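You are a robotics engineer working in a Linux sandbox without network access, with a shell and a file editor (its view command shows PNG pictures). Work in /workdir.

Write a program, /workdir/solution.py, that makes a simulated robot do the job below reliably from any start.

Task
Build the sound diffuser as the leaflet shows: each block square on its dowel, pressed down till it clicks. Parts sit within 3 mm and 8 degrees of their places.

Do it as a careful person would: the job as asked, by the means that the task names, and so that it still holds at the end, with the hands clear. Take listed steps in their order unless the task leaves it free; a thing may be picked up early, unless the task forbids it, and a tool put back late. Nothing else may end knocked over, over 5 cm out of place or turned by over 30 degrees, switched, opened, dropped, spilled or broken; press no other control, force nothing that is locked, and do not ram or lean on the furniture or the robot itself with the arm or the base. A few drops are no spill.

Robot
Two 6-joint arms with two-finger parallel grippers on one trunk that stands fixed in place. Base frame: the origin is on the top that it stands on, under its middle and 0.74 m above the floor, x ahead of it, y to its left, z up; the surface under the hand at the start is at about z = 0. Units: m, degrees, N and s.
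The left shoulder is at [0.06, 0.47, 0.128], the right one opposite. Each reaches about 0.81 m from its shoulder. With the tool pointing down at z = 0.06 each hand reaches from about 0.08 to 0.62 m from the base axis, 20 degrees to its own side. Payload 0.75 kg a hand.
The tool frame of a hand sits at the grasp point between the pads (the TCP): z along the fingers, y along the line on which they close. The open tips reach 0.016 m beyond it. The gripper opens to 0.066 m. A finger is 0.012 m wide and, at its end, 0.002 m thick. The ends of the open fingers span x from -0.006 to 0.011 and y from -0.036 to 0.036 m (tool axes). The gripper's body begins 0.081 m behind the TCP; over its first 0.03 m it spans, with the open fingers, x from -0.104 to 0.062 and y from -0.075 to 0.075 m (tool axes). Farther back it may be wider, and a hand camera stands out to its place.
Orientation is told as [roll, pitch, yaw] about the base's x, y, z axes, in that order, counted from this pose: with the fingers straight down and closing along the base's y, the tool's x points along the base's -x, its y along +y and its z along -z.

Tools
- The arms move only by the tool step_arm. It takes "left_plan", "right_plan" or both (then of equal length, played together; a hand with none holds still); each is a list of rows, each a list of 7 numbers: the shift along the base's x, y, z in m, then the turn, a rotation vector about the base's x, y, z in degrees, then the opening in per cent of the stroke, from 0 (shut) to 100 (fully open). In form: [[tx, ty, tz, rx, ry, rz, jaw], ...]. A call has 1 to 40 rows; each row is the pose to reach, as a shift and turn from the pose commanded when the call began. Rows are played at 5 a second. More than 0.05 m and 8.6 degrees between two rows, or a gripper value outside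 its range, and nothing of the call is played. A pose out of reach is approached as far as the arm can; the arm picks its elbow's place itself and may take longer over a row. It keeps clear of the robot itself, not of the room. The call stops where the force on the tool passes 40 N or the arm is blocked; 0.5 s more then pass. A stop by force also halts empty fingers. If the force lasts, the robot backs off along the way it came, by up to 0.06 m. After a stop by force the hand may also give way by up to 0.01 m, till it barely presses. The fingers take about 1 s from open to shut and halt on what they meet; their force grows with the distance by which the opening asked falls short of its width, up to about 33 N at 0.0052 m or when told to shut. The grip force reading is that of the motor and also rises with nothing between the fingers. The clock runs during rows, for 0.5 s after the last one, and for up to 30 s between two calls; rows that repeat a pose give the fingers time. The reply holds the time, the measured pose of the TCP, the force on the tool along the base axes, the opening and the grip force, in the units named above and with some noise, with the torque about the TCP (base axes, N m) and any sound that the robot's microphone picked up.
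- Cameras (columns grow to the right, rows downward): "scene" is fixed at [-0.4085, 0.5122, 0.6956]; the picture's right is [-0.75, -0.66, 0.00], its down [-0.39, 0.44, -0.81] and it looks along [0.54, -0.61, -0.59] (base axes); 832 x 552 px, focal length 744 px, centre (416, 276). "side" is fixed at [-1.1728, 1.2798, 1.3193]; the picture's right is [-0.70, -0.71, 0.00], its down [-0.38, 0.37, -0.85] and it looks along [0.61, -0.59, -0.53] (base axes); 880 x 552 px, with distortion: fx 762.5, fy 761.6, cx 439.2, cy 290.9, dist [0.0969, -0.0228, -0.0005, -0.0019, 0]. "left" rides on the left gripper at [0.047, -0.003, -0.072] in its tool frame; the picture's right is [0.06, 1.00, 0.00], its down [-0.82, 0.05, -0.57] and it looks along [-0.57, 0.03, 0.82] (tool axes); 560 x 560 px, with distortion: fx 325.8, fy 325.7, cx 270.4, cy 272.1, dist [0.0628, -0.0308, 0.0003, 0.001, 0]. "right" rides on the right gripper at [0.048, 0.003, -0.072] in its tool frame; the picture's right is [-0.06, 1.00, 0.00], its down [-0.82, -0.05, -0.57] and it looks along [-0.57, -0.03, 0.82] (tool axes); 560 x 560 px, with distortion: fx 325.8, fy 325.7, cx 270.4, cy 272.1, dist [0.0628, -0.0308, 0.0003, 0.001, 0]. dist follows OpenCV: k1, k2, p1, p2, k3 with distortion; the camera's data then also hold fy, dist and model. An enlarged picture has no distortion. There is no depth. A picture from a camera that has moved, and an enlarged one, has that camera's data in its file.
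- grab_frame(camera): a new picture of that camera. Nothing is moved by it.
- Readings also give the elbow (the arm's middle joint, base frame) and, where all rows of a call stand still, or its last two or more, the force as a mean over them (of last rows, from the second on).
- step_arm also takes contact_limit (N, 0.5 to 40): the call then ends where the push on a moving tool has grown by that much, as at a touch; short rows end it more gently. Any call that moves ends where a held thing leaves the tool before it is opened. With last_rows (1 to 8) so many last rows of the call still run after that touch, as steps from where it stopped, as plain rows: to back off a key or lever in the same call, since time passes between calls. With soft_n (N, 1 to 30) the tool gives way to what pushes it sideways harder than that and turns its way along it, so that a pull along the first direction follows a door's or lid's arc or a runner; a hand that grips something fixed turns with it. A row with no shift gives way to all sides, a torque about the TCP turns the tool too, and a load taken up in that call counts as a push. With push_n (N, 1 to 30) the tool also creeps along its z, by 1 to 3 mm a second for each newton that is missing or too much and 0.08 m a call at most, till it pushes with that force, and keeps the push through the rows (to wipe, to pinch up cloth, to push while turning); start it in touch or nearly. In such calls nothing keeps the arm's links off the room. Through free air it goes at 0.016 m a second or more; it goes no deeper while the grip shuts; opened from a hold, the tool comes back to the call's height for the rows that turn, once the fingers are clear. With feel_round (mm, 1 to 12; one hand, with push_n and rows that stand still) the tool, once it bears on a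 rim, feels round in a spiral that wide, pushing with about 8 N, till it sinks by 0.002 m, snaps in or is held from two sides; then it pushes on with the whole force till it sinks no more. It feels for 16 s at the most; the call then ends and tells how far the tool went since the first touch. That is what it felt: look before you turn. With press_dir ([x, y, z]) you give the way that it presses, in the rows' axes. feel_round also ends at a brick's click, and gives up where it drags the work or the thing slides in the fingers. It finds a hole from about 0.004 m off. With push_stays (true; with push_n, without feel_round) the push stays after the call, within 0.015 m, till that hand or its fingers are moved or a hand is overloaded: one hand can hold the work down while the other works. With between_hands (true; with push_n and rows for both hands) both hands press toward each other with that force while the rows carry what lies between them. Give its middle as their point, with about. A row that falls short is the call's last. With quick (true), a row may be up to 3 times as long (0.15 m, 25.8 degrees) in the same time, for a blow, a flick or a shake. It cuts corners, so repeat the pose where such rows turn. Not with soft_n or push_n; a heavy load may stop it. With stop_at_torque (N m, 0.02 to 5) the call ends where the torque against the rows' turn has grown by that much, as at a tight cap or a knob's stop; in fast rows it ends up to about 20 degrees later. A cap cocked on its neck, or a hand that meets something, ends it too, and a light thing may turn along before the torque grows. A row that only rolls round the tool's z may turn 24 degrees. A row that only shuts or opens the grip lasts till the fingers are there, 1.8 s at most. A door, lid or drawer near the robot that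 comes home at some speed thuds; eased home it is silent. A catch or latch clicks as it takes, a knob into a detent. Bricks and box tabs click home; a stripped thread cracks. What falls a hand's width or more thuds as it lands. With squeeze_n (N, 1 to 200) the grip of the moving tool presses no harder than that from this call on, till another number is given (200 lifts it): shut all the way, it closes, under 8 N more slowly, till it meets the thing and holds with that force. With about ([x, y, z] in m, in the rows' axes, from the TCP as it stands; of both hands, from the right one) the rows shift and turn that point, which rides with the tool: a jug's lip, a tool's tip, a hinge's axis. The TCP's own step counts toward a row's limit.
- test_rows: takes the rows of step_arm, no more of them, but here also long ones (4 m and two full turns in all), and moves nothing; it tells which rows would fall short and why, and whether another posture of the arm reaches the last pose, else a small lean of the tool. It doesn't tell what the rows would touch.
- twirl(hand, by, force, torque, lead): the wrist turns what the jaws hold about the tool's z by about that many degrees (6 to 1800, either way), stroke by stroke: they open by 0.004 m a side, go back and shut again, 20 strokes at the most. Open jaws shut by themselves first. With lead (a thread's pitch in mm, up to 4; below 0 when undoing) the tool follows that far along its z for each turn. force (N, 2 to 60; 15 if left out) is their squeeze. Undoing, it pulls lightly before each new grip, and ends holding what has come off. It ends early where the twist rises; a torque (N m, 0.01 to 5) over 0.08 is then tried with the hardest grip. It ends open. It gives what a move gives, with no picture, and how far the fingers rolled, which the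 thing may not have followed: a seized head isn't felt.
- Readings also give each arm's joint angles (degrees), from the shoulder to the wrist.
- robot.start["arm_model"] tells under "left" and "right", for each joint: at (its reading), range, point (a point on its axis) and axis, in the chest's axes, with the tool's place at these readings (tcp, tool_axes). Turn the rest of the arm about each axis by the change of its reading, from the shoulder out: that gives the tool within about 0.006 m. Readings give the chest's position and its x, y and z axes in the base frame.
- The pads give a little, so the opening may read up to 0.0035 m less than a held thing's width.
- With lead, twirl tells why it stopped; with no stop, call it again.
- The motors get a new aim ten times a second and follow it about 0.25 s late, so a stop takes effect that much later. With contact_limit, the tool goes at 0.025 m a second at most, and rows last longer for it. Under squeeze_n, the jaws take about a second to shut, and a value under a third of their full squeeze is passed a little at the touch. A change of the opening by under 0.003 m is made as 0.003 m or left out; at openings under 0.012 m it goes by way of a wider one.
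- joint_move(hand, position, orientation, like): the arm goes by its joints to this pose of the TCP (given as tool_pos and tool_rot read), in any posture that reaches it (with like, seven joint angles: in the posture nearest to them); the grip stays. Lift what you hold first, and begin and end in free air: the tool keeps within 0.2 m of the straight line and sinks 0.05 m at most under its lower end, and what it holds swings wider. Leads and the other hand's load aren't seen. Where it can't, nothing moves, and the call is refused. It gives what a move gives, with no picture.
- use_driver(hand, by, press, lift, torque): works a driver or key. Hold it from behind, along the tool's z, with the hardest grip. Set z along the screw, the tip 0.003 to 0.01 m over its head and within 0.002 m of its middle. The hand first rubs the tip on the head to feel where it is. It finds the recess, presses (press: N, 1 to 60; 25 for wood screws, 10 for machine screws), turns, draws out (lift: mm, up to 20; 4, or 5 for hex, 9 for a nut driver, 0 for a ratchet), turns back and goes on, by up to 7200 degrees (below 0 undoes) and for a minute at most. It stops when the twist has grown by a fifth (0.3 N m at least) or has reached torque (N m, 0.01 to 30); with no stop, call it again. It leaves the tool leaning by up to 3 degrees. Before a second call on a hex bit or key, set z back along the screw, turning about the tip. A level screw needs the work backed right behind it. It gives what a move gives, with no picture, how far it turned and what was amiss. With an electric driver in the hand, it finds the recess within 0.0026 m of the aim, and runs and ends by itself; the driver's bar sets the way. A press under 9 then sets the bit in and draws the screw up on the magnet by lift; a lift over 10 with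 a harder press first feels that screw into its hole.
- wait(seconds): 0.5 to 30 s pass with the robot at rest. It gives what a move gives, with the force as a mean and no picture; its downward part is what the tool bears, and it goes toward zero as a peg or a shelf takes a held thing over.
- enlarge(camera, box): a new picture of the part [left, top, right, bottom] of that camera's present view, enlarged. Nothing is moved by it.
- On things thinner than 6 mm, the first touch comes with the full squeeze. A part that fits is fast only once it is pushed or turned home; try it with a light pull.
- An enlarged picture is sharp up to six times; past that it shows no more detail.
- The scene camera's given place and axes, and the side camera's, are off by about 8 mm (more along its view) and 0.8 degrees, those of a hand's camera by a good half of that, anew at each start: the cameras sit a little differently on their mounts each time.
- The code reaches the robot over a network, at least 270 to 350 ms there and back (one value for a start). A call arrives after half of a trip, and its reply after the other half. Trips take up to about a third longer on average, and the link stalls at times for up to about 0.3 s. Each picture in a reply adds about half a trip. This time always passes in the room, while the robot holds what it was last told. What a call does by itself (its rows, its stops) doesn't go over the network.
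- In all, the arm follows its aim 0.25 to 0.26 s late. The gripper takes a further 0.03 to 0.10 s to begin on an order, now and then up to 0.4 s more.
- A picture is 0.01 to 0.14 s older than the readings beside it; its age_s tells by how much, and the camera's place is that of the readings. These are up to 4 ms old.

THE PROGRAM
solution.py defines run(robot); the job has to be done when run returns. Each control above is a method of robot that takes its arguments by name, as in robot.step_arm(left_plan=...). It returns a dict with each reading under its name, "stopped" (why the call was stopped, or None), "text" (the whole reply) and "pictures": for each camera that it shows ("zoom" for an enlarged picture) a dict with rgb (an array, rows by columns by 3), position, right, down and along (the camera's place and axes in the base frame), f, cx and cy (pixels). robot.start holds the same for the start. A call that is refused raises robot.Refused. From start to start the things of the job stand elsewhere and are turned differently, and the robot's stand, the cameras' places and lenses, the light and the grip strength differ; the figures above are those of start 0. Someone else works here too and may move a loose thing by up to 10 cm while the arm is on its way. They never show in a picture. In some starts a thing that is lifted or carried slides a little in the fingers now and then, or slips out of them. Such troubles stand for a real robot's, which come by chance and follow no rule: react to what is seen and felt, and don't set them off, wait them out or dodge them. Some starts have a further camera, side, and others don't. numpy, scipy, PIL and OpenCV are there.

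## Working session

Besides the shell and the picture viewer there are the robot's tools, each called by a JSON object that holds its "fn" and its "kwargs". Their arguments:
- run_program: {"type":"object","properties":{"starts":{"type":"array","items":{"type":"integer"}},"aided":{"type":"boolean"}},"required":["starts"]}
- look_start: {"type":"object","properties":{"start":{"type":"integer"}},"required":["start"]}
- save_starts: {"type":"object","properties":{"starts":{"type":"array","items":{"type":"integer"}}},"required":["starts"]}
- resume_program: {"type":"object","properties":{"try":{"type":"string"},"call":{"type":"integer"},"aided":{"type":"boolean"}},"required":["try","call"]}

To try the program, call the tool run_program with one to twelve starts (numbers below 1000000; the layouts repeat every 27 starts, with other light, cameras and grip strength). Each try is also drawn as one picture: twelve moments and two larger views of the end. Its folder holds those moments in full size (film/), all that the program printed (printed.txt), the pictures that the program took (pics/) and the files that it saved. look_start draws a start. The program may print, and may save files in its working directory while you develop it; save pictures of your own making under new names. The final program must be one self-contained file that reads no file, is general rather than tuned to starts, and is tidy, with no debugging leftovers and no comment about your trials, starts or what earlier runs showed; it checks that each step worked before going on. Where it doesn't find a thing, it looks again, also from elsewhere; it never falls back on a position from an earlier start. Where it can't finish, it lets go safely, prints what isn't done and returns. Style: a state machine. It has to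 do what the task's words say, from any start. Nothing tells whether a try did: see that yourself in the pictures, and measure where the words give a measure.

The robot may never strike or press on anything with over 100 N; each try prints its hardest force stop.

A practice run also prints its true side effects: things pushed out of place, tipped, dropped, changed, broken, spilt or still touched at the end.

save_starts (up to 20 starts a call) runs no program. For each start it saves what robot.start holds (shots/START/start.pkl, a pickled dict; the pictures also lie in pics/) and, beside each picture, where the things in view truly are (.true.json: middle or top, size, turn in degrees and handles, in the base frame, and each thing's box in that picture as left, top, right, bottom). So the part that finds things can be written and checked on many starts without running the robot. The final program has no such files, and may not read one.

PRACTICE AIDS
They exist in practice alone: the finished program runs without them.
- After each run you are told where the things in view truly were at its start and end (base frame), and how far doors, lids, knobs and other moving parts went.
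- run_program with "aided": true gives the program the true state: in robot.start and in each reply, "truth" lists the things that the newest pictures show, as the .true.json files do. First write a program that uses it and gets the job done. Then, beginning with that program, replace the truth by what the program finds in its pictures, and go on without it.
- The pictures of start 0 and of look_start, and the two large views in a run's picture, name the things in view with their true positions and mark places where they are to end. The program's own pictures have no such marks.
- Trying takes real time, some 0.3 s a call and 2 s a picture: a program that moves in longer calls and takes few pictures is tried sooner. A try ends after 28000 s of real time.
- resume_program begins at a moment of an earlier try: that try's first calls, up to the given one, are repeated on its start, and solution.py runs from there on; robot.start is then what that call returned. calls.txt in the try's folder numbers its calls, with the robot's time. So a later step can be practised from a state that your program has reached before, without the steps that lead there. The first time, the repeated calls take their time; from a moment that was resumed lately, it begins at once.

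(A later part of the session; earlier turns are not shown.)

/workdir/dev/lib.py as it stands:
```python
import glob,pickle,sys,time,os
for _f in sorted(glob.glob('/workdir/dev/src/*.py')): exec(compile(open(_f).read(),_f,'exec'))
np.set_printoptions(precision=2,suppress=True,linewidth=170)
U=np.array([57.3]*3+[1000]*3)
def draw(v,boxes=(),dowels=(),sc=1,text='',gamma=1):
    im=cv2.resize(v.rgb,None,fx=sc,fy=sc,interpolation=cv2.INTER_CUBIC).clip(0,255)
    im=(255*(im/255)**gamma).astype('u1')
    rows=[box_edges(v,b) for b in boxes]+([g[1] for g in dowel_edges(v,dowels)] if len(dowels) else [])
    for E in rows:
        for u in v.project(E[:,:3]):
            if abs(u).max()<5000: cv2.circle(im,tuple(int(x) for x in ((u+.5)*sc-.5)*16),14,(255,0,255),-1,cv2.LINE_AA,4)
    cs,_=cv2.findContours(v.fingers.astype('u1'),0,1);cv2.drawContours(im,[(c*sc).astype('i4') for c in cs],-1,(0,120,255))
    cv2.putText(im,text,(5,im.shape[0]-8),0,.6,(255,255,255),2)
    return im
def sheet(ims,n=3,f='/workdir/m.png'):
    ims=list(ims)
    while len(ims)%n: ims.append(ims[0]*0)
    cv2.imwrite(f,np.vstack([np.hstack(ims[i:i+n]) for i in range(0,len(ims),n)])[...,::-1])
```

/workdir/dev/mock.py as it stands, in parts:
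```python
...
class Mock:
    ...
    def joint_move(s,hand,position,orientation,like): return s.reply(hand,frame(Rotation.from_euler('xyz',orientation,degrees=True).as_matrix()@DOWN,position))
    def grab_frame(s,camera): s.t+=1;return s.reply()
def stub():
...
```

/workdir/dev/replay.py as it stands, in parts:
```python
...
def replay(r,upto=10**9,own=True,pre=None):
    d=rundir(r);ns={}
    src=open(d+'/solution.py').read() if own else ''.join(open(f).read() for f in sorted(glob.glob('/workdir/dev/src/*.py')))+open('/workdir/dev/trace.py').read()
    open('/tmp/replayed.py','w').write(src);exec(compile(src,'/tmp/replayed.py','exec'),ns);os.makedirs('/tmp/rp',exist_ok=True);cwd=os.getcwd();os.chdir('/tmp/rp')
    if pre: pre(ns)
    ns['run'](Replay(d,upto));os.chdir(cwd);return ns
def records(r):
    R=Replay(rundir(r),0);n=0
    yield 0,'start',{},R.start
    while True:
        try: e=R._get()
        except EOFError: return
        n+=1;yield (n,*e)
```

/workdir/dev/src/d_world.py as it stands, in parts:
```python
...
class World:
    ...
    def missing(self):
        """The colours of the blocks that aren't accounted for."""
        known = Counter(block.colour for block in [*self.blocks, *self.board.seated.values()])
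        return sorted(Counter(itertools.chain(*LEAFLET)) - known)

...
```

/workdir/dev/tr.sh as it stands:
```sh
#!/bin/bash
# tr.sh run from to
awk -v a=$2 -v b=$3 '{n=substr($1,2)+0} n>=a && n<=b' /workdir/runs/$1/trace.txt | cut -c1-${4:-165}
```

{"fn": "run_program", "kwargs": {"starts": [33,34,37,39,40,41,42,44,27,30,36,43]}}

```text
start 33: the program ran to its end; ended at 1913 s after 923 calls; force stops 0; side effects: none; picture: runs/024_start33/film.png
truly, at the start (base frame, m): dowel board middle [0.286, 0.01, 0.02], turned -90.0 degrees; cream block middle [0.545, 0.276, 0.015], turned -47.0 degrees; cream block middle [0.221, -0.47, 0.015], turned -62.0 degrees; cream block middle [0.359, 0.283, 0.015], turned 89.0 degrees; cream block middle [0.256, -0.328, 0.015], turned 64.0 degrees; yellow block middle [0.365, -0.483, 0.019], turned -27.0 degrees; yellow block middle [0.13, 0.217, 0.019], turned -143.0 degrees; yellow block middle [0.106, -0.029, 0.019], turned -62.0 degrees; yellow block middle [0.12, 0.129, 0.019], turned 77.0 degrees; red block middle [0.467, -0.455, 0.019], turned 19.0 degrees; red block middle [0.408, -0.155, 0.019], turned 158.0 degrees; red block middle [0.129, -0.266, 0.019], turned -40.0 degrees; red block middle [0.035, 0.223, 0.019], turned -143.0 degrees; teal block middle [0.245, -0.22, 0.019], turned -172.0 degrees; teal block middle [0.442, -0.06, 0.019], turned -95.0 degrees; teal block middle [0.038, -0.258, 0.019], turned 68.0 degrees
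truly, at the end (base frame, m): dowel board middle [0.286, 0.002, 0.02], turned -91.0 degrees; cream block middle [0.248, 0.083, 0.042], turned -91.0 degrees; cream block middle [0.327, 0.042, 0.042], turned 179.0 degrees; cream block middle [0.207, 0.004, 0.042], turned -1.0 degrees; cream block middle [0.284, -0.059, 0.052], turned 91.0 degrees; yellow block middle [0.365, -0.483, 0.019], turned -27.0 degrees; yellow block middle [0.13, 0.217, 0.019], turned -143.0 degrees; yellow block middle [0.106, -0.029, 0.019], turned -62.0 degrees; yellow block middle [0.12, 0.129, 0.019], turned 77.0 degrees; red block middle [0.467, -0.455, 0.019], turned 19.0 degrees; red block middle [0.408, -0.155, 0.019], turned 158.0 degrees; red block middle [0.129, -0.266, 0.019], turned -40.0 degrees; red block middle [0.035, 0.223, 0.019], turned -143.0 degrees; teal block middle [0.245, -0.22, 0.019], turned -172.0 degrees; teal block middle [0.442, -0.06, 0.019], turned -95.0 degrees; teal block middle [0.038, -0.258, 0.019], turned 68.0 degrees
[106] line_up: dev drop
[158] line_up: the board isn't where it was
[250] choose: no cream block in sight
[292] choose: no cream block in sight
[334] choose: no cream block in sight
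[376] choose: no cream block in sight
[418] choose: no cream block in sight
[460] choose: no cream block in sight
[502] choose: no cream block in sight
[544] choose: no cream block in sight
[586] choose: no cream block in sight
[628] choose: no cream block in sight
[670] choose: no cream block in sight
[712] choose: no cream block in sight
[754] choose: no cream block in sight
[796] choose: no cream block in sight
[838] choose: no cream block in sight
[880] choose: no cream block in sight
[923] Not done: 1 cream, 4 yellow, 4 red, 4 teal, 4 brown blocks are still t
seated 3 cpu 230

start 34: the program ran to its end; ended at 1571 s after 772 calls; force stops 0; side effects: none; picture: runs/024_start34/film.png
truly, at the start (base frame, m): dowel board middle [0.377, 0.037, 0.02], turned -94.0 degrees; cream block middle [0.164, 0.169, 0.015], turned -92.0 degrees; cream block middle [0.234, -0.343, 0.015], turned -63.0 degrees; cream block middle [0.259, 0.29, 0.015], turned 82.0 degrees; cream block middle [0.285, -0.163, 0.015], turned -106.0 degrees; yellow block middle [0.348, -0.197, 0.019], turned -93.0 degrees; yellow block middle [0.159, 0.288, 0.019], turned 37.0 degrees; yellow block middle [0.206, 0.084, 0.019], turned 122.0 degrees; yellow block middle [0.594, 0.381, 0.019], turned 44.0 degrees; red block middle [0.078, 0.088, 0.019], turned -86.0 degrees; red block middle [0.433, -0.425, 0.019], turned -113.0 degrees; red block middle [0.098, -0.083, 0.019], turned -177.0 degrees; red block middle [0.342, 0.227, 0.019], turned -5.0 degrees; teal block middle [0.423, -0.216, 0.019], turned -107.0 degrees; teal block middle [0.375, 0.331, 0.019], turned -153.0 degrees; teal block middle [0.56, -0.174, 0.019], turned 155.0 degrees
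truly, at the end (base frame, m): dowel board middle [0.376, 0.037, 0.02], turned -94.0 degrees; cream block middle [0.344, 0.107, 0.05], turned -85.0 degrees; cream block middle [0.42, 0.074, 0.042], turned -94.0 degrees; cream block middle [0.374, -0.003, 0.042], turned -4.0 degrees; cream block middle [0.298, 0.043, 0.042], turned -94.0 degrees; yellow block middle [0.348, -0.197, 0.019], turned -93.0 degrees; yellow block middle [0.159, 0.288, 0.019], turned 37.0 degrees; yellow block middle [0.206, 0.084, 0.019], turned 122.0 degrees; yellow block middle [0.594, 0.381, 0.019], turned 44.0 degrees; red block middle [0.078, 0.088, 0.019], turned -86.0 degrees; red block middle [0.433, -0.425, 0.019], turned -113.0 degrees; red block middle [0.098, -0.083, 0.019], turned -177.0 degrees; red block middle [0.342, 0.227, 0.019], turned -5.0 degrees; teal block middle [0.423, -0.216, 0.019], turned -107.0 degrees; teal block middle [0.375, 0.331, 0.019], turned -153.0 degrees; teal block middle [0.56, -0.174, 0.019], turned 155.0 degrees
[116] line_up: dev drop
[185] choose: no cream block in sight
[228] choose: no cream block in sight
[270] choose: no cream block in sight
[312] choose: no cream block in sight
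[354] choose: no cream block in sight
[396] choose: no cream block in sight
[438] choose: no cream block in sight
[480] choose: no cream block in sight
[522] choose: no cream block in sight
[564] choose: no cream block in sight
[606] choose: no cream block in sight
[648] choose: no cream block in sight
[690] choose: no cream block in sight
[732] choose: no cream block in sight
[745] choose: no way to take a cream block
[758] choose: no way to take a cream block
[772] Not done: 1 cream, 4 yellow, 4 red, 4 teal, 4 brown blocks are still t
seated 3 cpu 183

start 37: the program ran to its end; ended at 1651 s after 812 calls; force stops 0; side effects: none; picture: runs/024_start37/film.png
truly, at the start (base frame, m): dowel board middle [0.336, 0.01, 0.02], turned -90.0 degrees; cream block middle [0.489, -0.024, 0.015], turned -43.0 degrees; cream block middle [0.156, 0.034, 0.015], turned -94.0 degrees; cream block middle [0.089, 0.035, 0.015], turned -10.0 degrees; cream block middle [0.397, -0.272, 0.015], turned 116.0 degrees; yellow block middle [0.148, -0.149, 0.019], turned -28.0 degrees; yellow block middle [0.301, 0.219, 0.019], turned -21.0 degrees; yellow block middle [0.4, -0.168, 0.019], turned -119.0 degrees; yellow block middle [0.347, 0.304, 0.019], turned -169.0 degrees; red block middle [0.324, -0.291, 0.019], turned -72.0 degrees; red block middle [0.047, -0.258, 0.019], turned -56.0 degrees; red block middle [0.175, -0.339, 0.019], turned 100.0 degrees; red block middle [0.161, -0.069, 0.019], turned -43.0 degrees; teal block middle [0.461, -0.408, 0.019], turned -53.0 degrees; teal block middle [0.206, 0.179, 0.019], turned -13.0 degrees; teal block middle [0.313, -0.388, 0.019], turned 132.0 degrees
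truly, at the end (base frame, m): dowel board middle [0.335, 0.009, 0.02], turned -90.0 degrees; cream block middle [0.256, 0.009, 0.042], turned -89.0 degrees; cream block middle [0.337, -0.031, 0.042], turned -89.0 degrees; cream block middle [0.232, 0.062, 0.042], turned -52.0 degrees; cream block middle [0.296, 0.089, 0.042], turned -180.0 degrees; yellow block middle [0.148, -0.149, 0.019], turned -28.0 degrees; yellow block middle [0.301, 0.219, 0.019], turned -21.0 degrees; yellow block middle [0.4, -0.168, 0.019], turned -119.0 degrees; yellow block middle [0.347, 0.304, 0.019], turned -169.0 degrees; red block middle [0.324, -0.291, 0.019], turned -72.0 degrees; red block middle [0.047, -0.258, 0.019], turned -56.0 degrees; red block middle [0.175, -0.339, 0.019], turned 100.0 degrees; red block middle [0.161, -0.069, 0.019], turned -43.0 degrees; teal block middle [0.461, -0.408, 0.019], turned -53.0 degrees; teal block middle [0.206, 0.179, 0.019], turned -13.0 degrees; teal block middle [0.313, -0.388, 0.019], turned 132.0 degrees
[139] line_up: dev drop
[181] choose: no cream block in sight
[223] choose: no cream block in sight
[265] choose: no cream block in sight
[307] choose: no cream block in sight
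[349] choose: no cream block in sight
[391] choose: no cream block in sight
[433] choose: no cream block in sight
[475] choose: no cream block in sight
[517] choose: no cream block in sight
[559] choose: no cream block in sight
[601] choose: no cream block in sight
[643] choose: no cream block in sight
[685] choose: no cream block in sight
[727] choose: no cream block in sight
[769] choose: no cream block in sight
[812] Not done: 1 cream, 4 yellow, 4 red, 4 teal, 4 brown blocks are still t
seated 3 cpu 198

start 39: the program ran to its end; ended at 3054 s after 1473 calls; force stops 0; side effects: none; picture: runs/024_start39/film.png
truly, at the start (base frame, m): dowel board middle [0.377, 0.066, 0.02], turned -97.0 degrees; cream block middle [0.491, 0.236, 0.015], turned -18.0 degrees; cream block middle [0.204, 0.065, 0.015], turned 62.0 degrees; cream block middle [0.206, 0.155, 0.015], turned 170.0 degrees; cream block middle [0.103, -0.073, 0.015], turned 55.0 degrees; yellow block middle [0.481, -0.313, 0.019], turned -156.0 degrees; yellow block middle [0.1, 0.274, 0.019], turned -44.0 degrees; yellow block middle [0.186, -0.022, 0.019], turned -21.0 degrees; yellow block middle [0.219, 0.321, 0.019], turned -139.0 degrees; red block middle [0.063, -0.226, 0.019], turned 0.0 degrees; red block middle [0.228, -0.394, 0.019], turned -147.0 degrees; red block middle [0.076, -0.32, 0.019], turned -159.0 degrees; red block middle [0.407, 0.266, 0.019], turned -133.0 degrees; teal block middle [0.362, -0.137, 0.019], turned 39.0 degrees; teal block middle [0.217, 0.231, 0.019], turned 8.0 degrees; teal block middle [0.482, -0.176, 0.019], turned 65.0 degrees
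truly, at the end (base frame, m): dowel board middle [0.376, 0.065, 0.02], turned -97.0 degrees; cream block middle [0.422, 0.099, 0.042], turned -7.0 degrees; cream block middle [0.298, 0.075, 0.042], turned 83.0 degrees; cream block middle [0.372, 0.025, 0.042], turned 173.0 degrees; cream block middle [0.347, 0.149, 0.042], turned -7.0 degrees; yellow block middle [0.342, 0.109, 0.052], turned 173.0 degrees; yellow block middle [0.367, -0.015, 0.052], turned -97.0 degrees; yellow block middle [0.293, 0.035, 0.052], turned -7.0 degrees; yellow block middle [0.412, 0.02, 0.052], turned 173.0 degrees; red block middle [0.327, -0.01, 0.062], turned -97.0 degrees; red block middle [0.377, 0.065, 0.062], turned 173.0 degrees; red block middle [0.273, 0.218, 0.019], turned -7.0 degrees; red block middle [0.427, 0.139, 0.062], turned -97.0 degrees; teal block middle [0.362, -0.137, 0.019], turned 39.0 degrees; teal block middle [0.216, 0.241, 0.019], turned 25.0 degrees; teal block middle [0.482, -0.176, 0.019], turned 65.0 degrees
[96] line_up: dev drop
[162] take: missed the cream block
[341] line_up: dev drop
[480] line_up: dev drop
[627] line_up: dev drop
[679] take: stopped in row 5 (right hand): the held thing left the tool; the
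[695] peek: the red block isn't where it was
[800] choose: no red block in sight
[842] choose: no red block in sight
[884] choose: no red block in sight
[926] choose: no red block in sight
[968] choose: no red block in sight
[1010] choose: no red block in sight
[1052] choose: no red block in sight
[1094] choose: no red block in sight
[1136] choose: no red block in sight
[1178] choose: no red block in sight
[1220] choose: no red block in sight
[1262] choose: no red block in sight
[1304] choose: no red block in sight
[1346] choose: no red block in sight
[1388] choose: no red block in sight
[1430] choose: no red block in sight
[1473] Not done: 1 red, 4 teal, 4 brown blocks are still to be fitted.
seated 11 cpu 312

start 40: the program ran to its end; ended at 2399 s after 1211 calls; force stops 0; side effects: none; picture: runs/024_start40/film.png
truly, at the start (base frame, m): dowel board middle [0.374, -0.074, 0.02], turned 97.0 degrees; cream block middle [0.116, 0.173, 0.015], turned 110.0 degrees; cream block middle [0.186, -0.004, 0.015], turned -79.0 degrees; cream block middle [0.476, 0.221, 0.015], turned 52.0 degrees; cream block middle [0.177, -0.135, 0.015], turned -92.0 degrees; yellow block middle [0.34, -0.399, 0.019], turned -94.0 degrees; yellow block middle [0.24, 0.149, 0.019], turned 31.0 degrees; yellow block middle [0.065, -0.302, 0.019], turned 21.0 degrees; yellow block middle [0.346, 0.087, 0.019], turned -178.0 degrees; red block middle [0.086, -0.194, 0.019], turned -143.0 degrees; red block middle [0.209, -0.466, 0.019], turned -137.0 degrees; red block middle [0.183, -0.242, 0.019], turned -69.0 degrees; red block middle [0.466, 0.124, 0.019], turned -46.0 degrees; teal block middle [0.319, -0.259, 0.019], turned -2.0 degrees; teal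 block middle [0.328, 0.231, 0.019], turned -83.0 degrees; teal block middle [0.428, -0.275, 0.019], turned 47.0 degrees
truly, at the end (base frame, m): dowel board middle [0.372, -0.071, 0.02], turned 97.0 degrees; cream block middle [0.45, -0.062, 0.042], turned 7.0 degrees; cream block middle [0.366, -0.032, 0.042], turned 8.0 degrees; cream block middle [0.42, -0.146, 0.042], turned -173.0 degrees; cream block middle [0.336, -0.116, 0.042], turned -83.0 degrees; yellow block middle [0.326, -0.037, 0.052], turned -83.0 degrees; yellow block middle [0.445, -0.022, 0.052], turned 7.0 degrees; yellow block middle [0.416, -0.106, 0.052], turned 7.0 degrees; yellow block middle [0.361, 0.008, 0.052], turned -173.0 degrees; red block middle [0.401, 0.013, 0.062], turned -173.0 degrees; red block middle [0.371, -0.072, 0.062], turned 97.0 degrees; red block middle [0.455, -0.101, 0.062], turned 7.0 degrees; red block middle [0.341, -0.156, 0.062], turned 7.0 degrees; teal block middle [0.381, -0.151, 0.072], turned 97.0 degrees; teal block middle [0.411, -0.067, 0.072], turned -173.0 degrees; teal block middle [0.331, -0.076, 0.072], turned 98.0 degrees
[77] line_up: dev drop
[375] line_up: dev drop
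[398] take: something is in the fingers' way
[592] line_up: dev drop
[707] line_up: dev drop
[870] line_up: dev drop
[1002] choose: no way to take a teal block
[1015] choose: no way to take a teal block
[1028] choose: no way to take a teal block
[1041] choose: no way to take a teal block
[1054] choose: no way to take a teal block
[1067] choose: no way to take a teal block
[1080] choose: no way to take a teal block
[1093] choose: no way to take a teal block
[1106] choose: no way to take a teal block
[1119] choose: no way to take a teal block
[1132] choose: no way to take a teal block
[1145] choose: no way to take a teal block
[1158] choose: no way to take a teal block
[1171] choose: no way to take a teal block
[1184] choose: no way to take a teal block
[1197] choose: no way to take a teal block
[1211] Not done: 1 teal, 4 brown blocks are still to be fitted.
seated 15 cpu 205

start 41: the program ran to its end; ended at 1542 s after 749 calls; force stops 0; side effects: none; picture: runs/024_start41/film.png
truly, at the start (base frame, m): dowel board middle [0.313, 0.057, 0.02], turned 1.0 degrees; cream block middle [0.428, 0.32, 0.015], turned 174.0 degrees; cream block middle [0.081, 0.041, 0.015], turned 180.0 degrees; cream block middle [0.095, 0.266, 0.015], turned -20.0 degrees; cream block middle [0.148, 0.05, 0.015], turned 152.0 degrees; yellow block middle [0.021, -0.139, 0.019], turned 59.0 degrees; yellow block middle [0.401, 0.232, 0.019], turned -103.0 degrees; yellow block middle [0.071, -0.308, 0.019], turned 77.0 degrees; yellow block middle [0.2, 0.258, 0.019], turned 158.0 degrees; red block middle [0.202, -0.116, 0.019], turned 119.0 degrees; red block middle [0.474, -0.196, 0.019], turned -51.0 degrees; red block middle [0.329, -0.292, 0.019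], turned 92.0 degrees; red block middle [0.328, 0.346, 0.019], turned 134.0 degrees; teal block middle [0.449, -0.401, 0.019], turned -178.0 degrees; teal block middle [0.083, 0.141, 0.019], turned 157.0 degrees; teal block middle [0.34, -0.182, 0.019], turned 18.0 degrees
truly, at the end (base frame, m): dowel board middle [0.313, 0.057, 0.02], turned 1.0 degrees; cream block middle [0.233, 0.017, 0.042], turned 91.0 degrees; cream block middle [0.272, 0.098, 0.042], turned 91.0 degrees; cream block middle [0.353, 0.059, 0.042], turned 91.0 degrees; cream block middle [0.313, -0.011, 0.05], turned -176.0 degrees; yellow block middle [0.021, -0.139, 0.019], turned 59.0 degrees; yellow block middle [0.401, 0.232, 0.019], turned -103.0 degrees; yellow block middle [0.071, -0.308, 0.019], turned 77.0 degrees; yellow block middle [0.2, 0.258, 0.019], turned 158.0 degrees; red block middle [0.202, -0.116, 0.019], turned 119.0 degrees; red block middle [0.474, -0.196, 0.019], turned -51.0 degrees; red block middle [0.329, -0.292, 0.019], turned 92.0 degrees; red block middle [0.328, 0.346, 0.019], turned 134.0 degrees; teal block middle [0.449, -0.401, 0.019], turned -178.0 degrees; teal block middle [0.083, 0.141, 0.019], turned 157.0 degrees; teal block middle [0.34, -0.182, 0.019], turned 18.0 degrees
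[100] line_up: dev drop
[186] choose: no cream block in sight
[228] choose: no cream block in sight
[270] choose: no cream block in sight
[313] choose: no cream block in sight
[355] choose: no cream block in sight
[398] choose: no cream block in sight
[440] choose: no cream block in sight
[483] choose: no cream block in sight
[525] choose: no cream block in sight
[568] choose: no cream block in sight
[610] choose: no cream block in sight
[653] choose: no cream block in sight
[695] choose: no cream block in sight
[709] choose: no way to take a cream block
[722] choose: no way to take a cream block
[735] choose: no way to take a cream block
[749] Not done: 1 cream, 4 yellow, 4 red, 4 teal, 4 brown blocks are still t
seated 3 cpu 173

start 42: the program ran to its end; ended at 2806 s after 1349 calls; force stops 0; side effects: none; picture: runs/024_start42/film.png
truly, at the start (base frame, m): dowel board middle [0.372, 0.017, 0.02], turned 89.0 degrees; cream block middle [0.102, 0.037, 0.015], turned -114.0 degrees; cream block middle [0.062, -0.2, 0.015], turned 22.0 degrees; cream block middle [0.31, 0.217, 0.015], turned 61.0 degrees; cream block middle [0.197, -0.305, 0.015], turned -22.0 degrees; yellow block middle [0.337, -0.224, 0.019], turned 127.0 degrees; yellow block middle [0.09, 0.286, 0.019], turned -80.0 degrees; yellow block middle [0.453, -0.276, 0.019], turned -179.0 degrees; yellow block middle [0.427, 0.205, 0.019], turned -7.0 degrees; red block middle [0.086, -0.099, 0.019], turned 93.0 degrees; red block middle [0.259, -0.22, 0.019], turned 91.0 degrees; red block middle [0.241, -0.494, 0.019], turned 65.0 degrees; red block middle [0.232, 0.242, 0.019], turned 71.0 degrees; teal block middle [0.082, -0.293, 0.019], turned 165.0 degrees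; teal block middle [0.179, 0.118, 0.019], turned 134.0 degrees; teal block middle [0.178, -0.041, 0.019], turned -162.0 degrees
truly, at the end (base frame, m): dowel board middle [0.371, 0.018, 0.02], turned 89.0 degrees; cream block middle [0.329, -0.021, 0.042], turned -91.0 degrees; cream block middle [0.409, -0.062, 0.042], turned -1.0 degrees; cream block middle [0.45, 0.018, 0.042], turned -91.0 degrees; cream block middle [0.37, 0.058, 0.042], turned -90.0 degrees; yellow block middle [0.37, 0.098, 0.052], turned -90.0 degrees; yellow block middle [0.409, -0.022, 0.052], turned 179.0 degrees; yellow block middle [0.33, 0.059, 0.052], turned 179.0 degrees; yellow block middle [0.45, 0.058, 0.052], turned 179.0 degrees; red block middle [0.449, -0.022, 0.062], turned 90.0 degrees; red block middle [0.329, -0.061, 0.062], turned -1.0 degrees; red block middle [0.37, 0.018, 0.062], turned 0.0 degrees; red block middle [0.41, 0.098, 0.062], turned -1.0 degrees; teal block middle [0.41, 0.018, 0.072], turned 89.0 degrees; teal block middle [0.45, 0.098, 0.072], turned 89.0 degrees; teal block middle [0.369, -0.062, 0.072], turned -90.0 degrees
[71] take: missed the cream block
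[113] line_up: dev drop
[345] line_up: dev drop
[542] line_up: dev drop
[704] line_up: stopped in row 5 (right hand): the held thing left the tool; 
[772] take: stopped in row 5 (right hand): the held thing left the tool; the
[813] line_up: dev drop
[1068] line_up: dev drop
[1276] take: stopped in row 5 (right hand): the held thing left the tool; the
[1349] All blocks are pressed home.
seated 20 cpu 236

start 44: the program ran to its end; ended at 1935 s after 880 calls; force stops 0; side effects: none; picture: runs/024_start44/film.png
truly, at the start (base frame, m): dowel board middle [0.286, 0.06, 0.02], turned -90.0 degrees; cream block middle [0.055, 0.297, 0.015], turned 169.0 degrees; cream block middle [0.397, -0.132, 0.015], turned 29.0 degrees; cream block middle [0.424, 0.358, 0.015], turned 91.0 degrees; cream block middle [0.079, 0.063, 0.015], turned -22.0 degrees; yellow block middle [0.012, -0.223, 0.019], turned 9.0 degrees; yellow block middle [0.098, 0.124, 0.019], turned 3.0 degrees; yellow block middle [0.522, -0.314, 0.019], turned 121.0 degrees; yellow block middle [0.172, 0.26, 0.019], turned 85.0 degrees; red block middle [0.125, -0.19, 0.019], turned 152.0 degrees; red block middle [0.057, -0.086, 0.019], turned 20.0 degrees; red block middle [0.198, -0.323, 0.019], turned -139.0 degrees; red block middle [0.447, 0.249, 0.019], turned -111.0 degrees; teal block middle [0.233, -0.154, 0.019], turned -125.0 degrees; teal block middle [0.445, 0.06, 0.019], turned -94.0 degrees; teal block middle [0.381, -0.211, 0.019], turned -153.0 degrees
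truly, at the end (base frame, m): dowel board middle [0.286, 0.06, 0.02], turned -90.0 degrees; cream block middle [0.327, 0.1, 0.042], turned -89.0 degrees; cream block middle [0.207, 0.06, 0.042], turned 0.0 degrees; cream block middle [0.247, 0.14, 0.042], turned 1.0 degrees; cream block middle [0.283, 0.04, 0.048], turned 87.0 degrees; yellow block middle [0.012, -0.223, 0.019], turned 9.0 degrees; yellow block middle [0.098, 0.124, 0.019], turned 3.0 degrees; yellow block middle [0.522, -0.314, 0.019], turned 121.0 degrees; yellow block middle [0.172, 0.26, 0.019], turned 85.0 degrees; red block middle [0.125, -0.19, 0.019], turned 152.0 degrees; red block middle [0.057, -0.086, 0.019], turned 20.0 degrees; red block middle [0.198, -0.323, 0.019], turned -139.0 degrees; red block middle [0.447, 0.249, 0.019], turned -111.0 degrees; teal block middle [0.233, -0.154, 0.019], turned -125.0 degrees; teal block middle [0.445, 0.06, 0.019], turned -94.0 degrees; teal block middle [0.381, -0.211, 0.019], turned -153.0 degrees
[103] line_up: dev drop
[202] choose: no cream block in sight
[244] choose: no cream block in sight
[286] choose: no cream block in sight
[329] choose: no cream block in sight
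[371] choose: no cream block in sight
[413] choose: no cream block in sight
[455] choose: no cream block in sight
[498] choose: no cream block in sight
[540] choose: no cream block in sight
[583] choose: no cream block in sight
[625] choose: no cream block in sight
[668] choose: no cream block in sight
[710] choose: no cream block in sight
[753] choose: no cream block in sight
[795] choose: no cream block in sight
[837] choose: no cream block in sight
[880] Not done: 1 cream, 4 yellow, 4 red, 4 teal, 4 brown blocks are still t
seated 3 cpu 218

start 27: the program ran to its end; ended at 1580 s after 795 calls; force stops 0; side effects: none; picture: runs/024_start27/film.png
truly, at the start (base frame, m): dowel board middle [0.336, 0.01, 0.02], turned -90.0 degrees; cream block middle [0.392, 0.184, 0.015], turned 127.0 degrees; cream block middle [0.4, -0.17, 0.015], turned -36.0 degrees; cream block middle [0.121, 0.105, 0.015], turned -60.0 degrees; cream block middle [0.046, -0.321, 0.015], turned -71.0 degrees; yellow block middle [0.451, -0.455, 0.019], turned -12.0 degrees; yellow block middle [0.121, 0.025, 0.019], turned 114.0 degrees; yellow block middle [0.289, -0.156, 0.019], turned -35.0 degrees; yellow block middle [0.217, 0.187, 0.019], turned 126.0 degrees; red block middle [0.123, -0.111, 0.019], turned -164.0 degrees; red block middle [0.499, -0.363, 0.019], turned -50.0 degrees; red block middle [0.357, -0.516, 0.019], turned -155.0 degrees; red block middle [0.221, 0.279, 0.019], turned -41.0 degrees; teal block middle [0.484, -0.002, 0.019], turned -93.0 degrees; teal block middle [0.348, 0.27, 0.019], turned -142.0 degrees; teal block middle [0.258, -0.365, 0.019], turned 51.0 degrees
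truly, at the end (base frame, m): dowel board middle [0.335, 0.01, 0.02], turned -90.0 degrees; cream block middle [0.256, 0.01, 0.042], turned 91.0 degrees; cream block middle [0.296, 0.09, 0.042], turned 0.0 degrees; cream block middle [0.336, -0.03, 0.042], turned -90.0 degrees; cream block middle [0.357, 0.014, 0.048], turned -10.0 degrees; yellow block middle [0.451, -0.455, 0.019], turned -12.0 degrees; yellow block middle [0.121, 0.025, 0.019], turned 114.0 degrees; yellow block middle [0.289, -0.156, 0.019], turned -35.0 degrees; yellow block middle [0.217, 0.187, 0.019], turned 126.0 degrees; red block middle [0.123, -0.111, 0.019], turned -164.0 degrees; red block middle [0.499, -0.363, 0.019], turned -50.0 degrees; red block middle [0.357, -0.516, 0.019], turned -155.0 degrees; red block middle [0.221, 0.279, 0.019], turned -41.0 degrees; teal block middle [0.484, -0.002, 0.019], turned -93.0 degrees; teal block middle [0.348, 0.27, 0.019], turned -142.0 degrees; teal block middle [0.258, -0.365, 0.019], turned 51.0 degrees
[161] line_up: dev drop
[203] choose: no cream block in sight
[245] choose: no cream block in sight
[287] choose: no cream block in sight
[329] choose: no cream block in sight
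[371] choose: no cream block in sight
[413] choose: no cream block in sight
[455] choose: no cream block in sight
[497] choose: no cream block in sight
[539] choose: no cream block in sight
[581] choose: no cream block in sight
[623] choose: no cream block in sight
[665] choose: no cream block in sight
[707] choose: no cream block in sight
[749] choose: no cream block in sight
[791] choose: no cream block in sight
[795] Not done: 1 cream, 4 yellow, 4 red, 4 teal, 4 brown blocks are still t
seated 3 cpu 199

start 30: the program ran to its end; ended at 1760 s after 856 calls; force stops 0; side effects: none; picture: runs/024_start30/film.png
truly, at the start (base frame, m): dowel board middle [0.323, 0.001, 0.02], turned -92.0 degrees; cream block middle [0.317, 0.182, 0.015], turned 60.0 degrees; cream block middle [0.579, -0.316, 0.015], turned -116.0 degrees; cream block middle [0.521, 0.368, 0.015], turned -136.0 degrees; cream block middle [0.12, -0.044, 0.015], turned -37.0 degrees; yellow block middle [0.414, -0.254, 0.019], turned -179.0 degrees; yellow block middle [0.425, 0.248, 0.019], turned -165.0 degrees; yellow block middle [0.343, -0.174, 0.019], turned -154.0 degrees; yellow block middle [0.198, 0.169, 0.019], turned 94.0 degrees; red block middle [0.315, -0.252, 0.019], turned 6.0 degrees; red block middle [0.25, -0.493, 0.019], turned 148.0 degrees; red block middle [0.081, -0.23, 0.019], turned 160.0 degrees; red block middle [0.057, 0.111, 0.019], turned -110.0 degrees; teal block middle [0.345, -0.397, 0.019], turned 98.0 degrees; teal block middle [0.369, 0.311, 0.019], turned 178.0 degrees; teal block middle [0.496, -0.131, 0.019], turned -114.0 degrees
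truly, at the end (base frame, m): dowel board middle [0.323, 0.001, 0.02], turned -92.0 degrees; cream block middle [0.244, 0.004, 0.042], turned -2.0 degrees; cream block middle [0.348, 0.026, 0.048], turned -35.0 degrees; cream block middle [0.287, 0.082, 0.042], turned 178.0 degrees; cream block middle [0.323, -0.039, 0.042], turned 88.0 degrees; yellow block middle [0.414, -0.254, 0.019], turned -179.0 degrees; yellow block middle [0.425, 0.248, 0.019], turned -165.0 degrees; yellow block middle [0.343, -0.174, 0.019], turned -154.0 degrees; yellow block middle [0.198, 0.169, 0.019], turned 94.0 degrees; red block middle [0.315, -0.252, 0.019], turned 6.0 degrees; red block middle [0.25, -0.493, 0.019], turned 148.0 degrees; red block middle [0.081, -0.23, 0.019], turned 160.0 degrees; red block middle [0.057, 0.111, 0.019], turned -110.0 degrees; teal block middle [0.345, -0.397, 0.019], turned 98.0 degrees; teal block middle [0.369, 0.311, 0.019], turned 178.0 degrees; teal block middle [0.496, -0.131, 0.019], turned -114.0 degrees
[117] line_up: dev drop
[183] choose: no cream block in sight
[225] choose: no cream block in sight
[267] choose: no cream block in sight
[309] choose: no cream block in sight
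[351] choose: no cream block in sight
[393] choose: no cream block in sight
[435] choose: no cream block in sight
[477] choose: no cream block in sight
[519] choose: no cream block in sight
[561] choose: no cream block in sight
[603] choose: no cream block in sight
[645] choose: no cream block in sight
[687] choose: no cream block in sight
[729] choose: no cream block in sight
[771] choose: no cream block in sight
[813] choose: no cream block in sight
[856] Not done: 1 cream, 4 yellow, 4 red, 4 teal, 4 brown blocks are still t
seated 3 cpu 198

start 36: the program ran to its end; ended at 2248 s after 975 calls; force stops 0; side effects: none; picture: runs/024_start36/film.png
truly, at the start (base frame, m): dowel board middle [0.336, 0.01, 0.02], turned -90.0 degrees; cream block middle [0.489, 0.084, 0.015], turned -15.0 degrees; cream block middle [0.171, -0.387, 0.015], turned 73.0 degrees; cream block middle [0.408, 0.166, 0.015], turned 26.0 degrees; cream block middle [0.163, -0.044, 0.015], turned 30.0 degrees; yellow block middle [0.269, -0.476, 0.019], turned -78.0 degrees; yellow block middle [0.437, 0.284, 0.019], turned 91.0 degrees; yellow block middle [0.159, -0.216, 0.019], turned -72.0 degrees; yellow block middle [0.154, 0.058, 0.019], turned 124.0 degrees; red block middle [0.418, -0.346, 0.019], turned 152.0 degrees; red block middle [0.317, -0.352, 0.019], turned 26.0 degrees; red block middle [0.38, -0.444, 0.019], turned 122.0 degrees; red block middle [0.156, 0.296, 0.019], turned 112.0 degrees; teal block middle [0.249, -0.263, 0.019], turned 62.0 degrees; teal block middle [0.607, 0.306, 0.019], turned 143.0 degrees; teal block middle [0.053, -0.15, 0.019], turned 13.0 degrees
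truly, at the end (base frame, m): dowel board middle [0.335, 0.011, 0.02], turned -90.0 degrees; cream block middle [0.256, 0.011, 0.042], turned -90.0 degrees; cream block middle [0.376, 0.051, 0.042], turned -90.0 degrees; cream block middle [0.296, 0.091, 0.042], turned 0.0 degrees; cream block middle [0.336, -0.029, 0.042], turned 0.0 degrees; yellow block middle [0.376, -0.029, 0.052], turned -90.0 degrees; yellow block middle [0.336, -0.069, 0.052], turned -180.0 degrees; yellow block middle [0.256, -0.029, 0.052], turned -90.0 degrees; yellow block middle [0.296, 0.051, 0.052], turned -180.0 degrees; red block middle [0.256, 0.051, 0.062], turned -90.0 degrees; red block middle [0.376, 0.091, 0.062], turned 90.0 degrees; red block middle [0.296, -0.069, 0.062], turned -90.0 degrees; red block middle [0.336, 0.011, 0.062], turned -180.0 degrees; teal block middle [0.351, -0.029, 0.107], turned -100.0 degrees; teal block middle [0.607, 0.306, 0.019], turned 143.0 degrees; teal block middle [0.053, -0.15, 0.019], turned 13.0 degrees
[165] line_up: dev drop
[257] line_up: dev drop
[600] line_up: dev drop
[685] set_down: stopped in row 19 (left hand): the held thing left the tool;
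[803] take: stopped in row 5 (right hand): the held thing left the tool; the
[845] line_up: dev drop
[866] take: something is in the fingers' way
[975] Not done: 3 teal, 4 brown blocks are still to be fitted.
seated 13 cpu 249

start 43: the program ran to its end; ended at 2816 s after 1371 calls; force stops 0; side effects: none; picture: runs/024_start43/film.png
truly, at the start (base frame, m): dowel board middle [0.195, 0.021, 0.02], turned -17.0 degrees; cream block middle [0.48, 0.113, 0.015], turned -93.0 degrees; cream block middle [0.179, -0.177, 0.015], turned -137.0 degrees; cream block middle [0.225, 0.221, 0.015], turned -99.0 degrees; cream block middle [0.389, -0.107, 0.015], turned -106.0 degrees; yellow block middle [0.047, -0.253, 0.019], turned 67.0 degrees; yellow block middle [0.479, 0.012, 0.019], turned -146.0 degrees; yellow block middle [0.086, -0.171, 0.019], turned 160.0 degrees; yellow block middle [0.331, 0.22, 0.019], turned -62.0 degrees; red block middle [0.269, -0.309, 0.019], turned -103.0 degrees; red block middle [0.51, -0.295, 0.019], turned 94.0 degrees; red block middle [0.187, -0.405, 0.019], turned -69.0 degrees; red block middle [0.427, 0.233, 0.019], turned -74.0 degrees; teal block middle [0.416, -0.216, 0.019], turned 85.0 degrees; teal block middle [0.401, 0.071, 0.019], turned 131.0 degrees; teal block middle [0.526, -0.416, 0.019], turned 104.0 degrees
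truly, at the end (base frame, m): dowel board middle [0.195, 0.021, 0.02], turned -17.0 degrees; cream block middle [0.107, 0.007, 0.042], turned 163.0 degrees; cream block middle [0.172, -0.055, 0.042], turned -107.0 degrees; cream block middle [0.169, 0.072, 0.042], turned -107.0 degrees; cream block middle [0.234, 0.01, 0.042], turned -17.0 degrees; yellow block middle [0.145, -0.004, 0.052], turned 73.0 degrees; yellow block middle [0.246, 0.048, 0.052], turned -108.0 degrees; yellow block middle [0.21, -0.066, 0.052], turned 73.0 degrees; yellow block middle [0.272, -0.002, 0.052], turned -107.0 degrees; red block middle [0.134, -0.043, 0.062], turned 73.0 degrees; red block middle [0.195, 0.022, 0.062], turned -17.0 degrees; red block middle [0.26, -0.04, 0.062], turned -17.0 degrees; red block middle [0.131, 0.084, 0.062], turned -108.0 degrees; teal block middle [0.119, 0.046, 0.072], turned -17.0 degrees; teal block middle [0.184, -0.016, 0.072], turned -17.0 degrees; teal block middle [0.207, 0.06, 0.072], turned 73.0 degrees
[120] line_up: dev drop
[184] insert: the board isn't where it was
[257] line_up: dev drop
[324] take: missed the yellow block
[577] line_up: dev drop
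[665] line_up: dev drop
[735] take: something is in the fingers' way
[951] line_up: dev drop
[1219] line_up: dev drop
[1371] All blocks are pressed home.
seated 20 cpu 220
```

```bash
cd /workdir; grep -h "DROP\|SKIP\|TAMPED" runs/024_*/trace.txt | cut -c1-100 | head -70; dev/tr.sh 024_start27 155 205
```

```text
[159 324] DROP 3 cream (0, 1) [-4.9 30.8 70.8]
[115 265] DROP 2 cream (2, 0) [-33.5  42.7  46.9]
[83 189] SKIP PRESS
[93 210] TAMPED True
[104 232] DROP 1 cream (2, 0) [58.9 40.9 65. ]
[114 249] DROP 2 cream (2, 0) [-77.8 -24.9  38.7]
[163 360] DROP 3 cream (0, 1) [-32.2 -69.8 127.1]
[255 558] DROP 4 yellow (3, 3) [  4.2 -85.5  94.9]
[310 672] SKIP PRESS
[320 694] TAMPED True
[598 1282] DROP 10 red (1, 2) [61.3 52.7 98. ]
[843 1794] DROP 13 teal (2, 2) [ 18.8 -37.4 159.1]
[137 283] DROP 3 cream (0, 1) [-51.6 -93.7  56. ]
[94 220] DROP 1 cream (1, 3) [37.2 13.1 39.4]
[339 708] DROP 6 yellow (2, 1) [ 30.8 -19.   97.2]
[392 813] SKIP PRESS
[402 836] TAMPED True
[478 994] DROP 8 red (0, 0) [-103.6   47.5   68.7]
[625 1304] DROP 10 red (3, 1) [ 21.5 -79.9 101.9]
[75 166] DROP 0 cream (1, 3) [ 90.6 -37.4  45.5]
[373 728] DROP 7 yellow (2, 1) [-42.4 -28.6  67.3]
[590 1156] DROP 10 red (2, 4) [ 74.4  60.8 114.1]
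[705 1406] DROP 11 red (1, 2) [-49.7  42.6 150.7]
[868 1728] DROP 13 teal (0, 2) [-74.1 -79.2 190.8]
[992 1982] SKIP PRESS
[1002 2005] TAMPED True
[98 223] DROP 1 cream (3, 2) [  2.1 -65.5  39.8]
[111 249] DROP 1 cream (3, 2) [108.1 -69.2  72.3]
[309 655] SKIP PRESS
[319 677] TAMPED True
[343 737] DROP 6 yellow (2, 1) [-43.7 -29.8  66.3]
[540 1146] DROP 9 red (2, 4) [ 81.5 -25.8  95.2]
[811 1730] DROP 12 teal (1, 0) [-79.2  12.5 125.1]
[926 1945] SKIP PRESS
[937 1969] TAMPED True
[1066 2243] DROP 16 brown (0, 4) [ 96.4  64.8 131.7]
[118 274] DROP 2 cream (1, 3) [103.9  -5.4  45.5]
[255 562] DROP 4 yellow (0, 3) [38.7 54.6 66.4]
[536 1126] SKIP PRESS
[548 1151] TAMPED True
[575 1210] DROP 9 red (3, 1) [-39.6 -70.2  96.4]
[663 1395] DROP 10 red (2, 4) [ 83.1 -30.8  95.5]
[864 1808] SKIP PRESS
[875 1830] TAMPED True
[949 1987] DROP 14 teal (0, 2) [ 70.8  -3.3 141.8]
[1217 2519] DROP 18 brown (2, 3) [ 75.7 -80.6 175. ]
[101 250] DROP 1 cream (1, 3) [ 4.7 -6.4 99.9]
[155 317]    settle 0 0.65
[158 320]  hold fits2 sup0.97 n72 [ 0.  -0.2  0.1 -0.6 -0.4 -0. ]
[159 324] DROP 3 cream (0, 1) [-4.9 30.8 70.8]
[161 327] !! line_up: dev drop
[166 334]  search right 0.93/252 [324.    7.7  27.6] -89.95
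[166 334]  board fits7 sup0.93 n253 [-0.  0. -0.  0.  0. -0.]
[203 407] SEARCHED missing ['cream'] new [] gone []
[203 407] !! choose: no cream block in sight
```

```bash
cd /workdir/dev; cat > t29.py <<'E'
from lib import *
from replay import records
# t29 run from count : the first pictures after a call
ims=[]
for a in sys.argv[1:]:
    r,n0,c=a.split(':');k=0
    for n,name,kw,rep in records(r):
        if n>=int(n0) and name=='grab_frame':
            ims.append(cv2.putText(np.ascontiguousarray(list(rep['pictures'].values())[0]['rgb']),f'{r[9:]}:{n}',(5,550),0,.7,(255,255,255),2));k+=1
            if k>=int(c): break
sheet(ims,3 if len(ims)<=6 else 4)
E
python3 t29.py 024_start27:162:6
```

```text
(no output)
```

View /workdir/m.png

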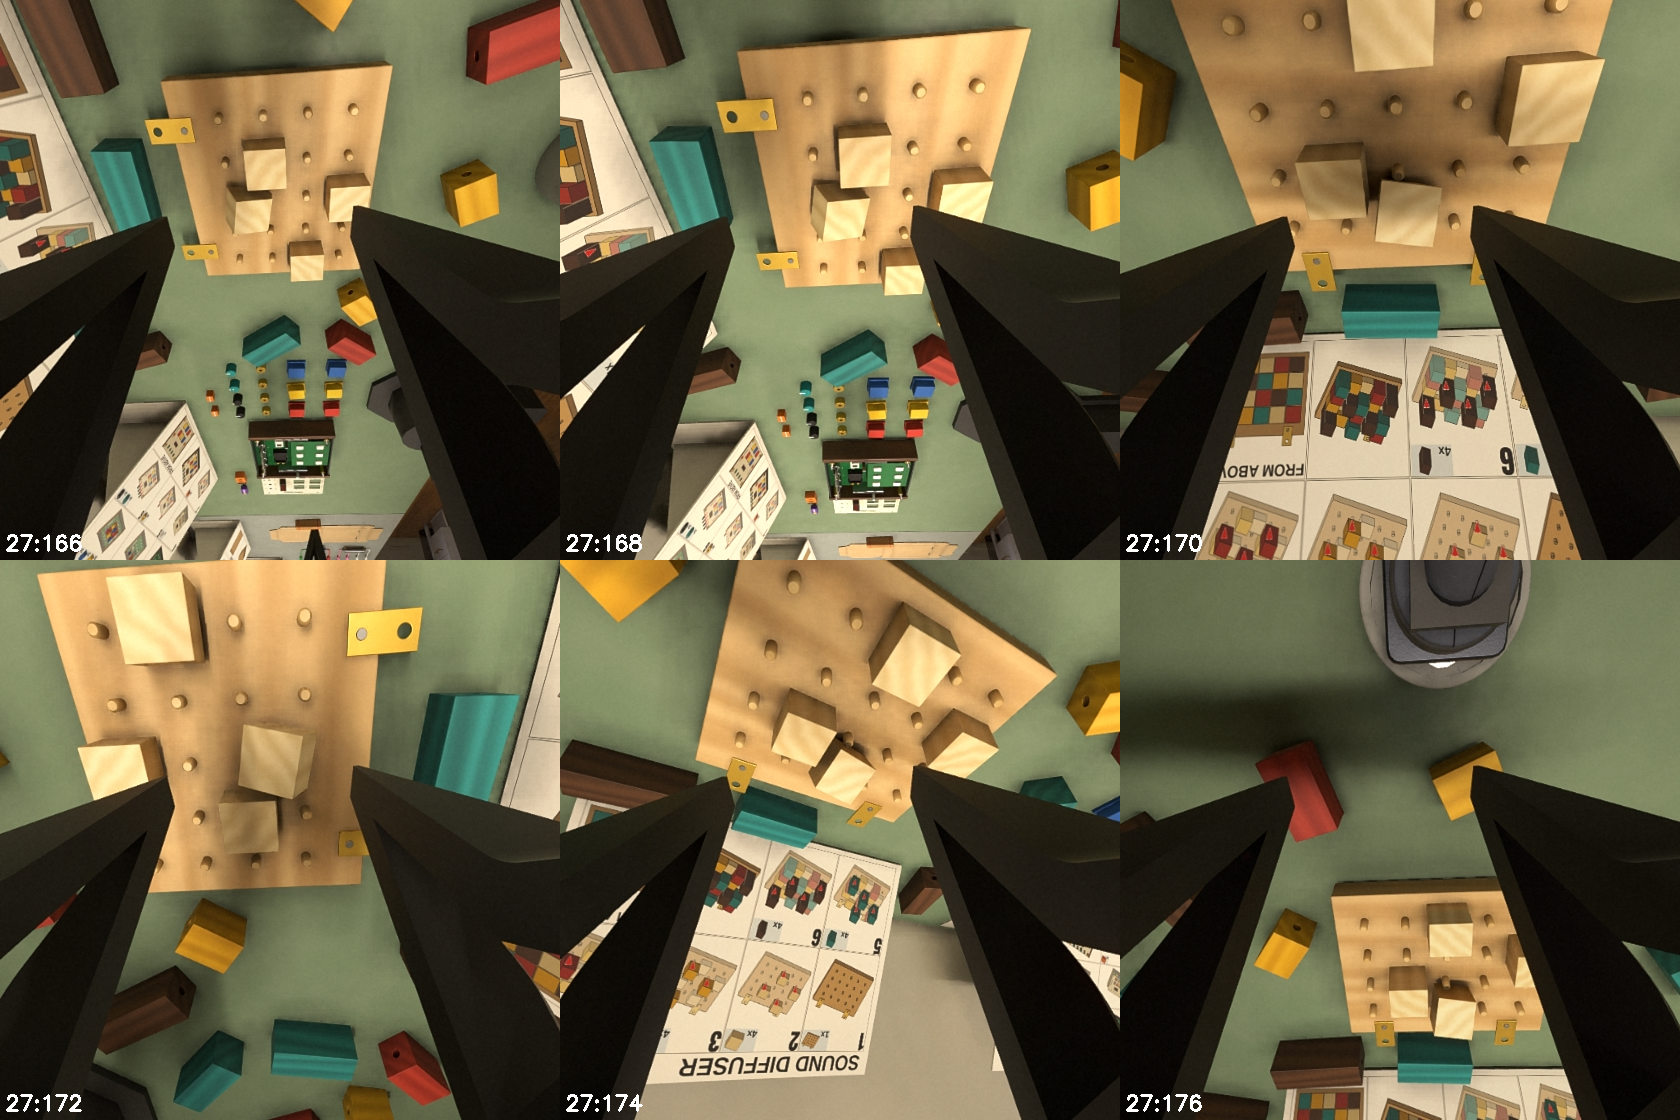

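```bash
cd /workdir/dev; cat > t30.py <<'E'
# dumps the state at each find_fallen call that follows a drop
import sys,os,pickle,copy
from replay import *
r=sys.argv[1];os.makedirs('/workdir/falls',exist_ok=True);seen={}
def pre(ns):
    f=ns['World'].find_blocks
    def fb(w,views):
        j=ns['_JOB']
        if j.surveyed and w.missing():
            key=(len(w.board.seated),tuple(w.missing()));seen[key]=seen.get(key,0)+1
            if seen[key]<=3:
                d=dict(board=w.board.pose,seated={s:b.colour for s,b in w.board.seated.items()},blocks=[(b.colour,b.pose,b.hole) for b in w.blocks],heights=w.heights,
                  views=[dict(jpg=cv2.imencode('.png',v.rgb)[1],**{k:getattr(v,k) for k in('focal','centre','dist','side','reading','gap','table','tool','pose')}) for v in views],
                  mounts={s:a.mount for s,a in j.arms.items()},n=ns['_R'].n)
                pickle.dump(d,open(f'/workdir/falls/{r}_{ns["_R"].n:04d}_{len(views)}.pkl','wb'))
            elif seen[key]>6: raise SystemExit
        return f(w,views)
    ns['World'].find_blocks=fb
replay(r,pre=pre)
E
nproc; ls /workdir/runs | grep ^024 | xargs -P 3 -I{} sh -c 'python3 t30.py {} > /tmp/t30_{}.txt 2>&1'; grep -l diverged /tmp/t30_*; ls /workdir/falls | tr '\n' ' '
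```

```text
2
Still running in the background as job /tmp/bash_jobs.1000/9fece4fd8729 (pid 8486).
```

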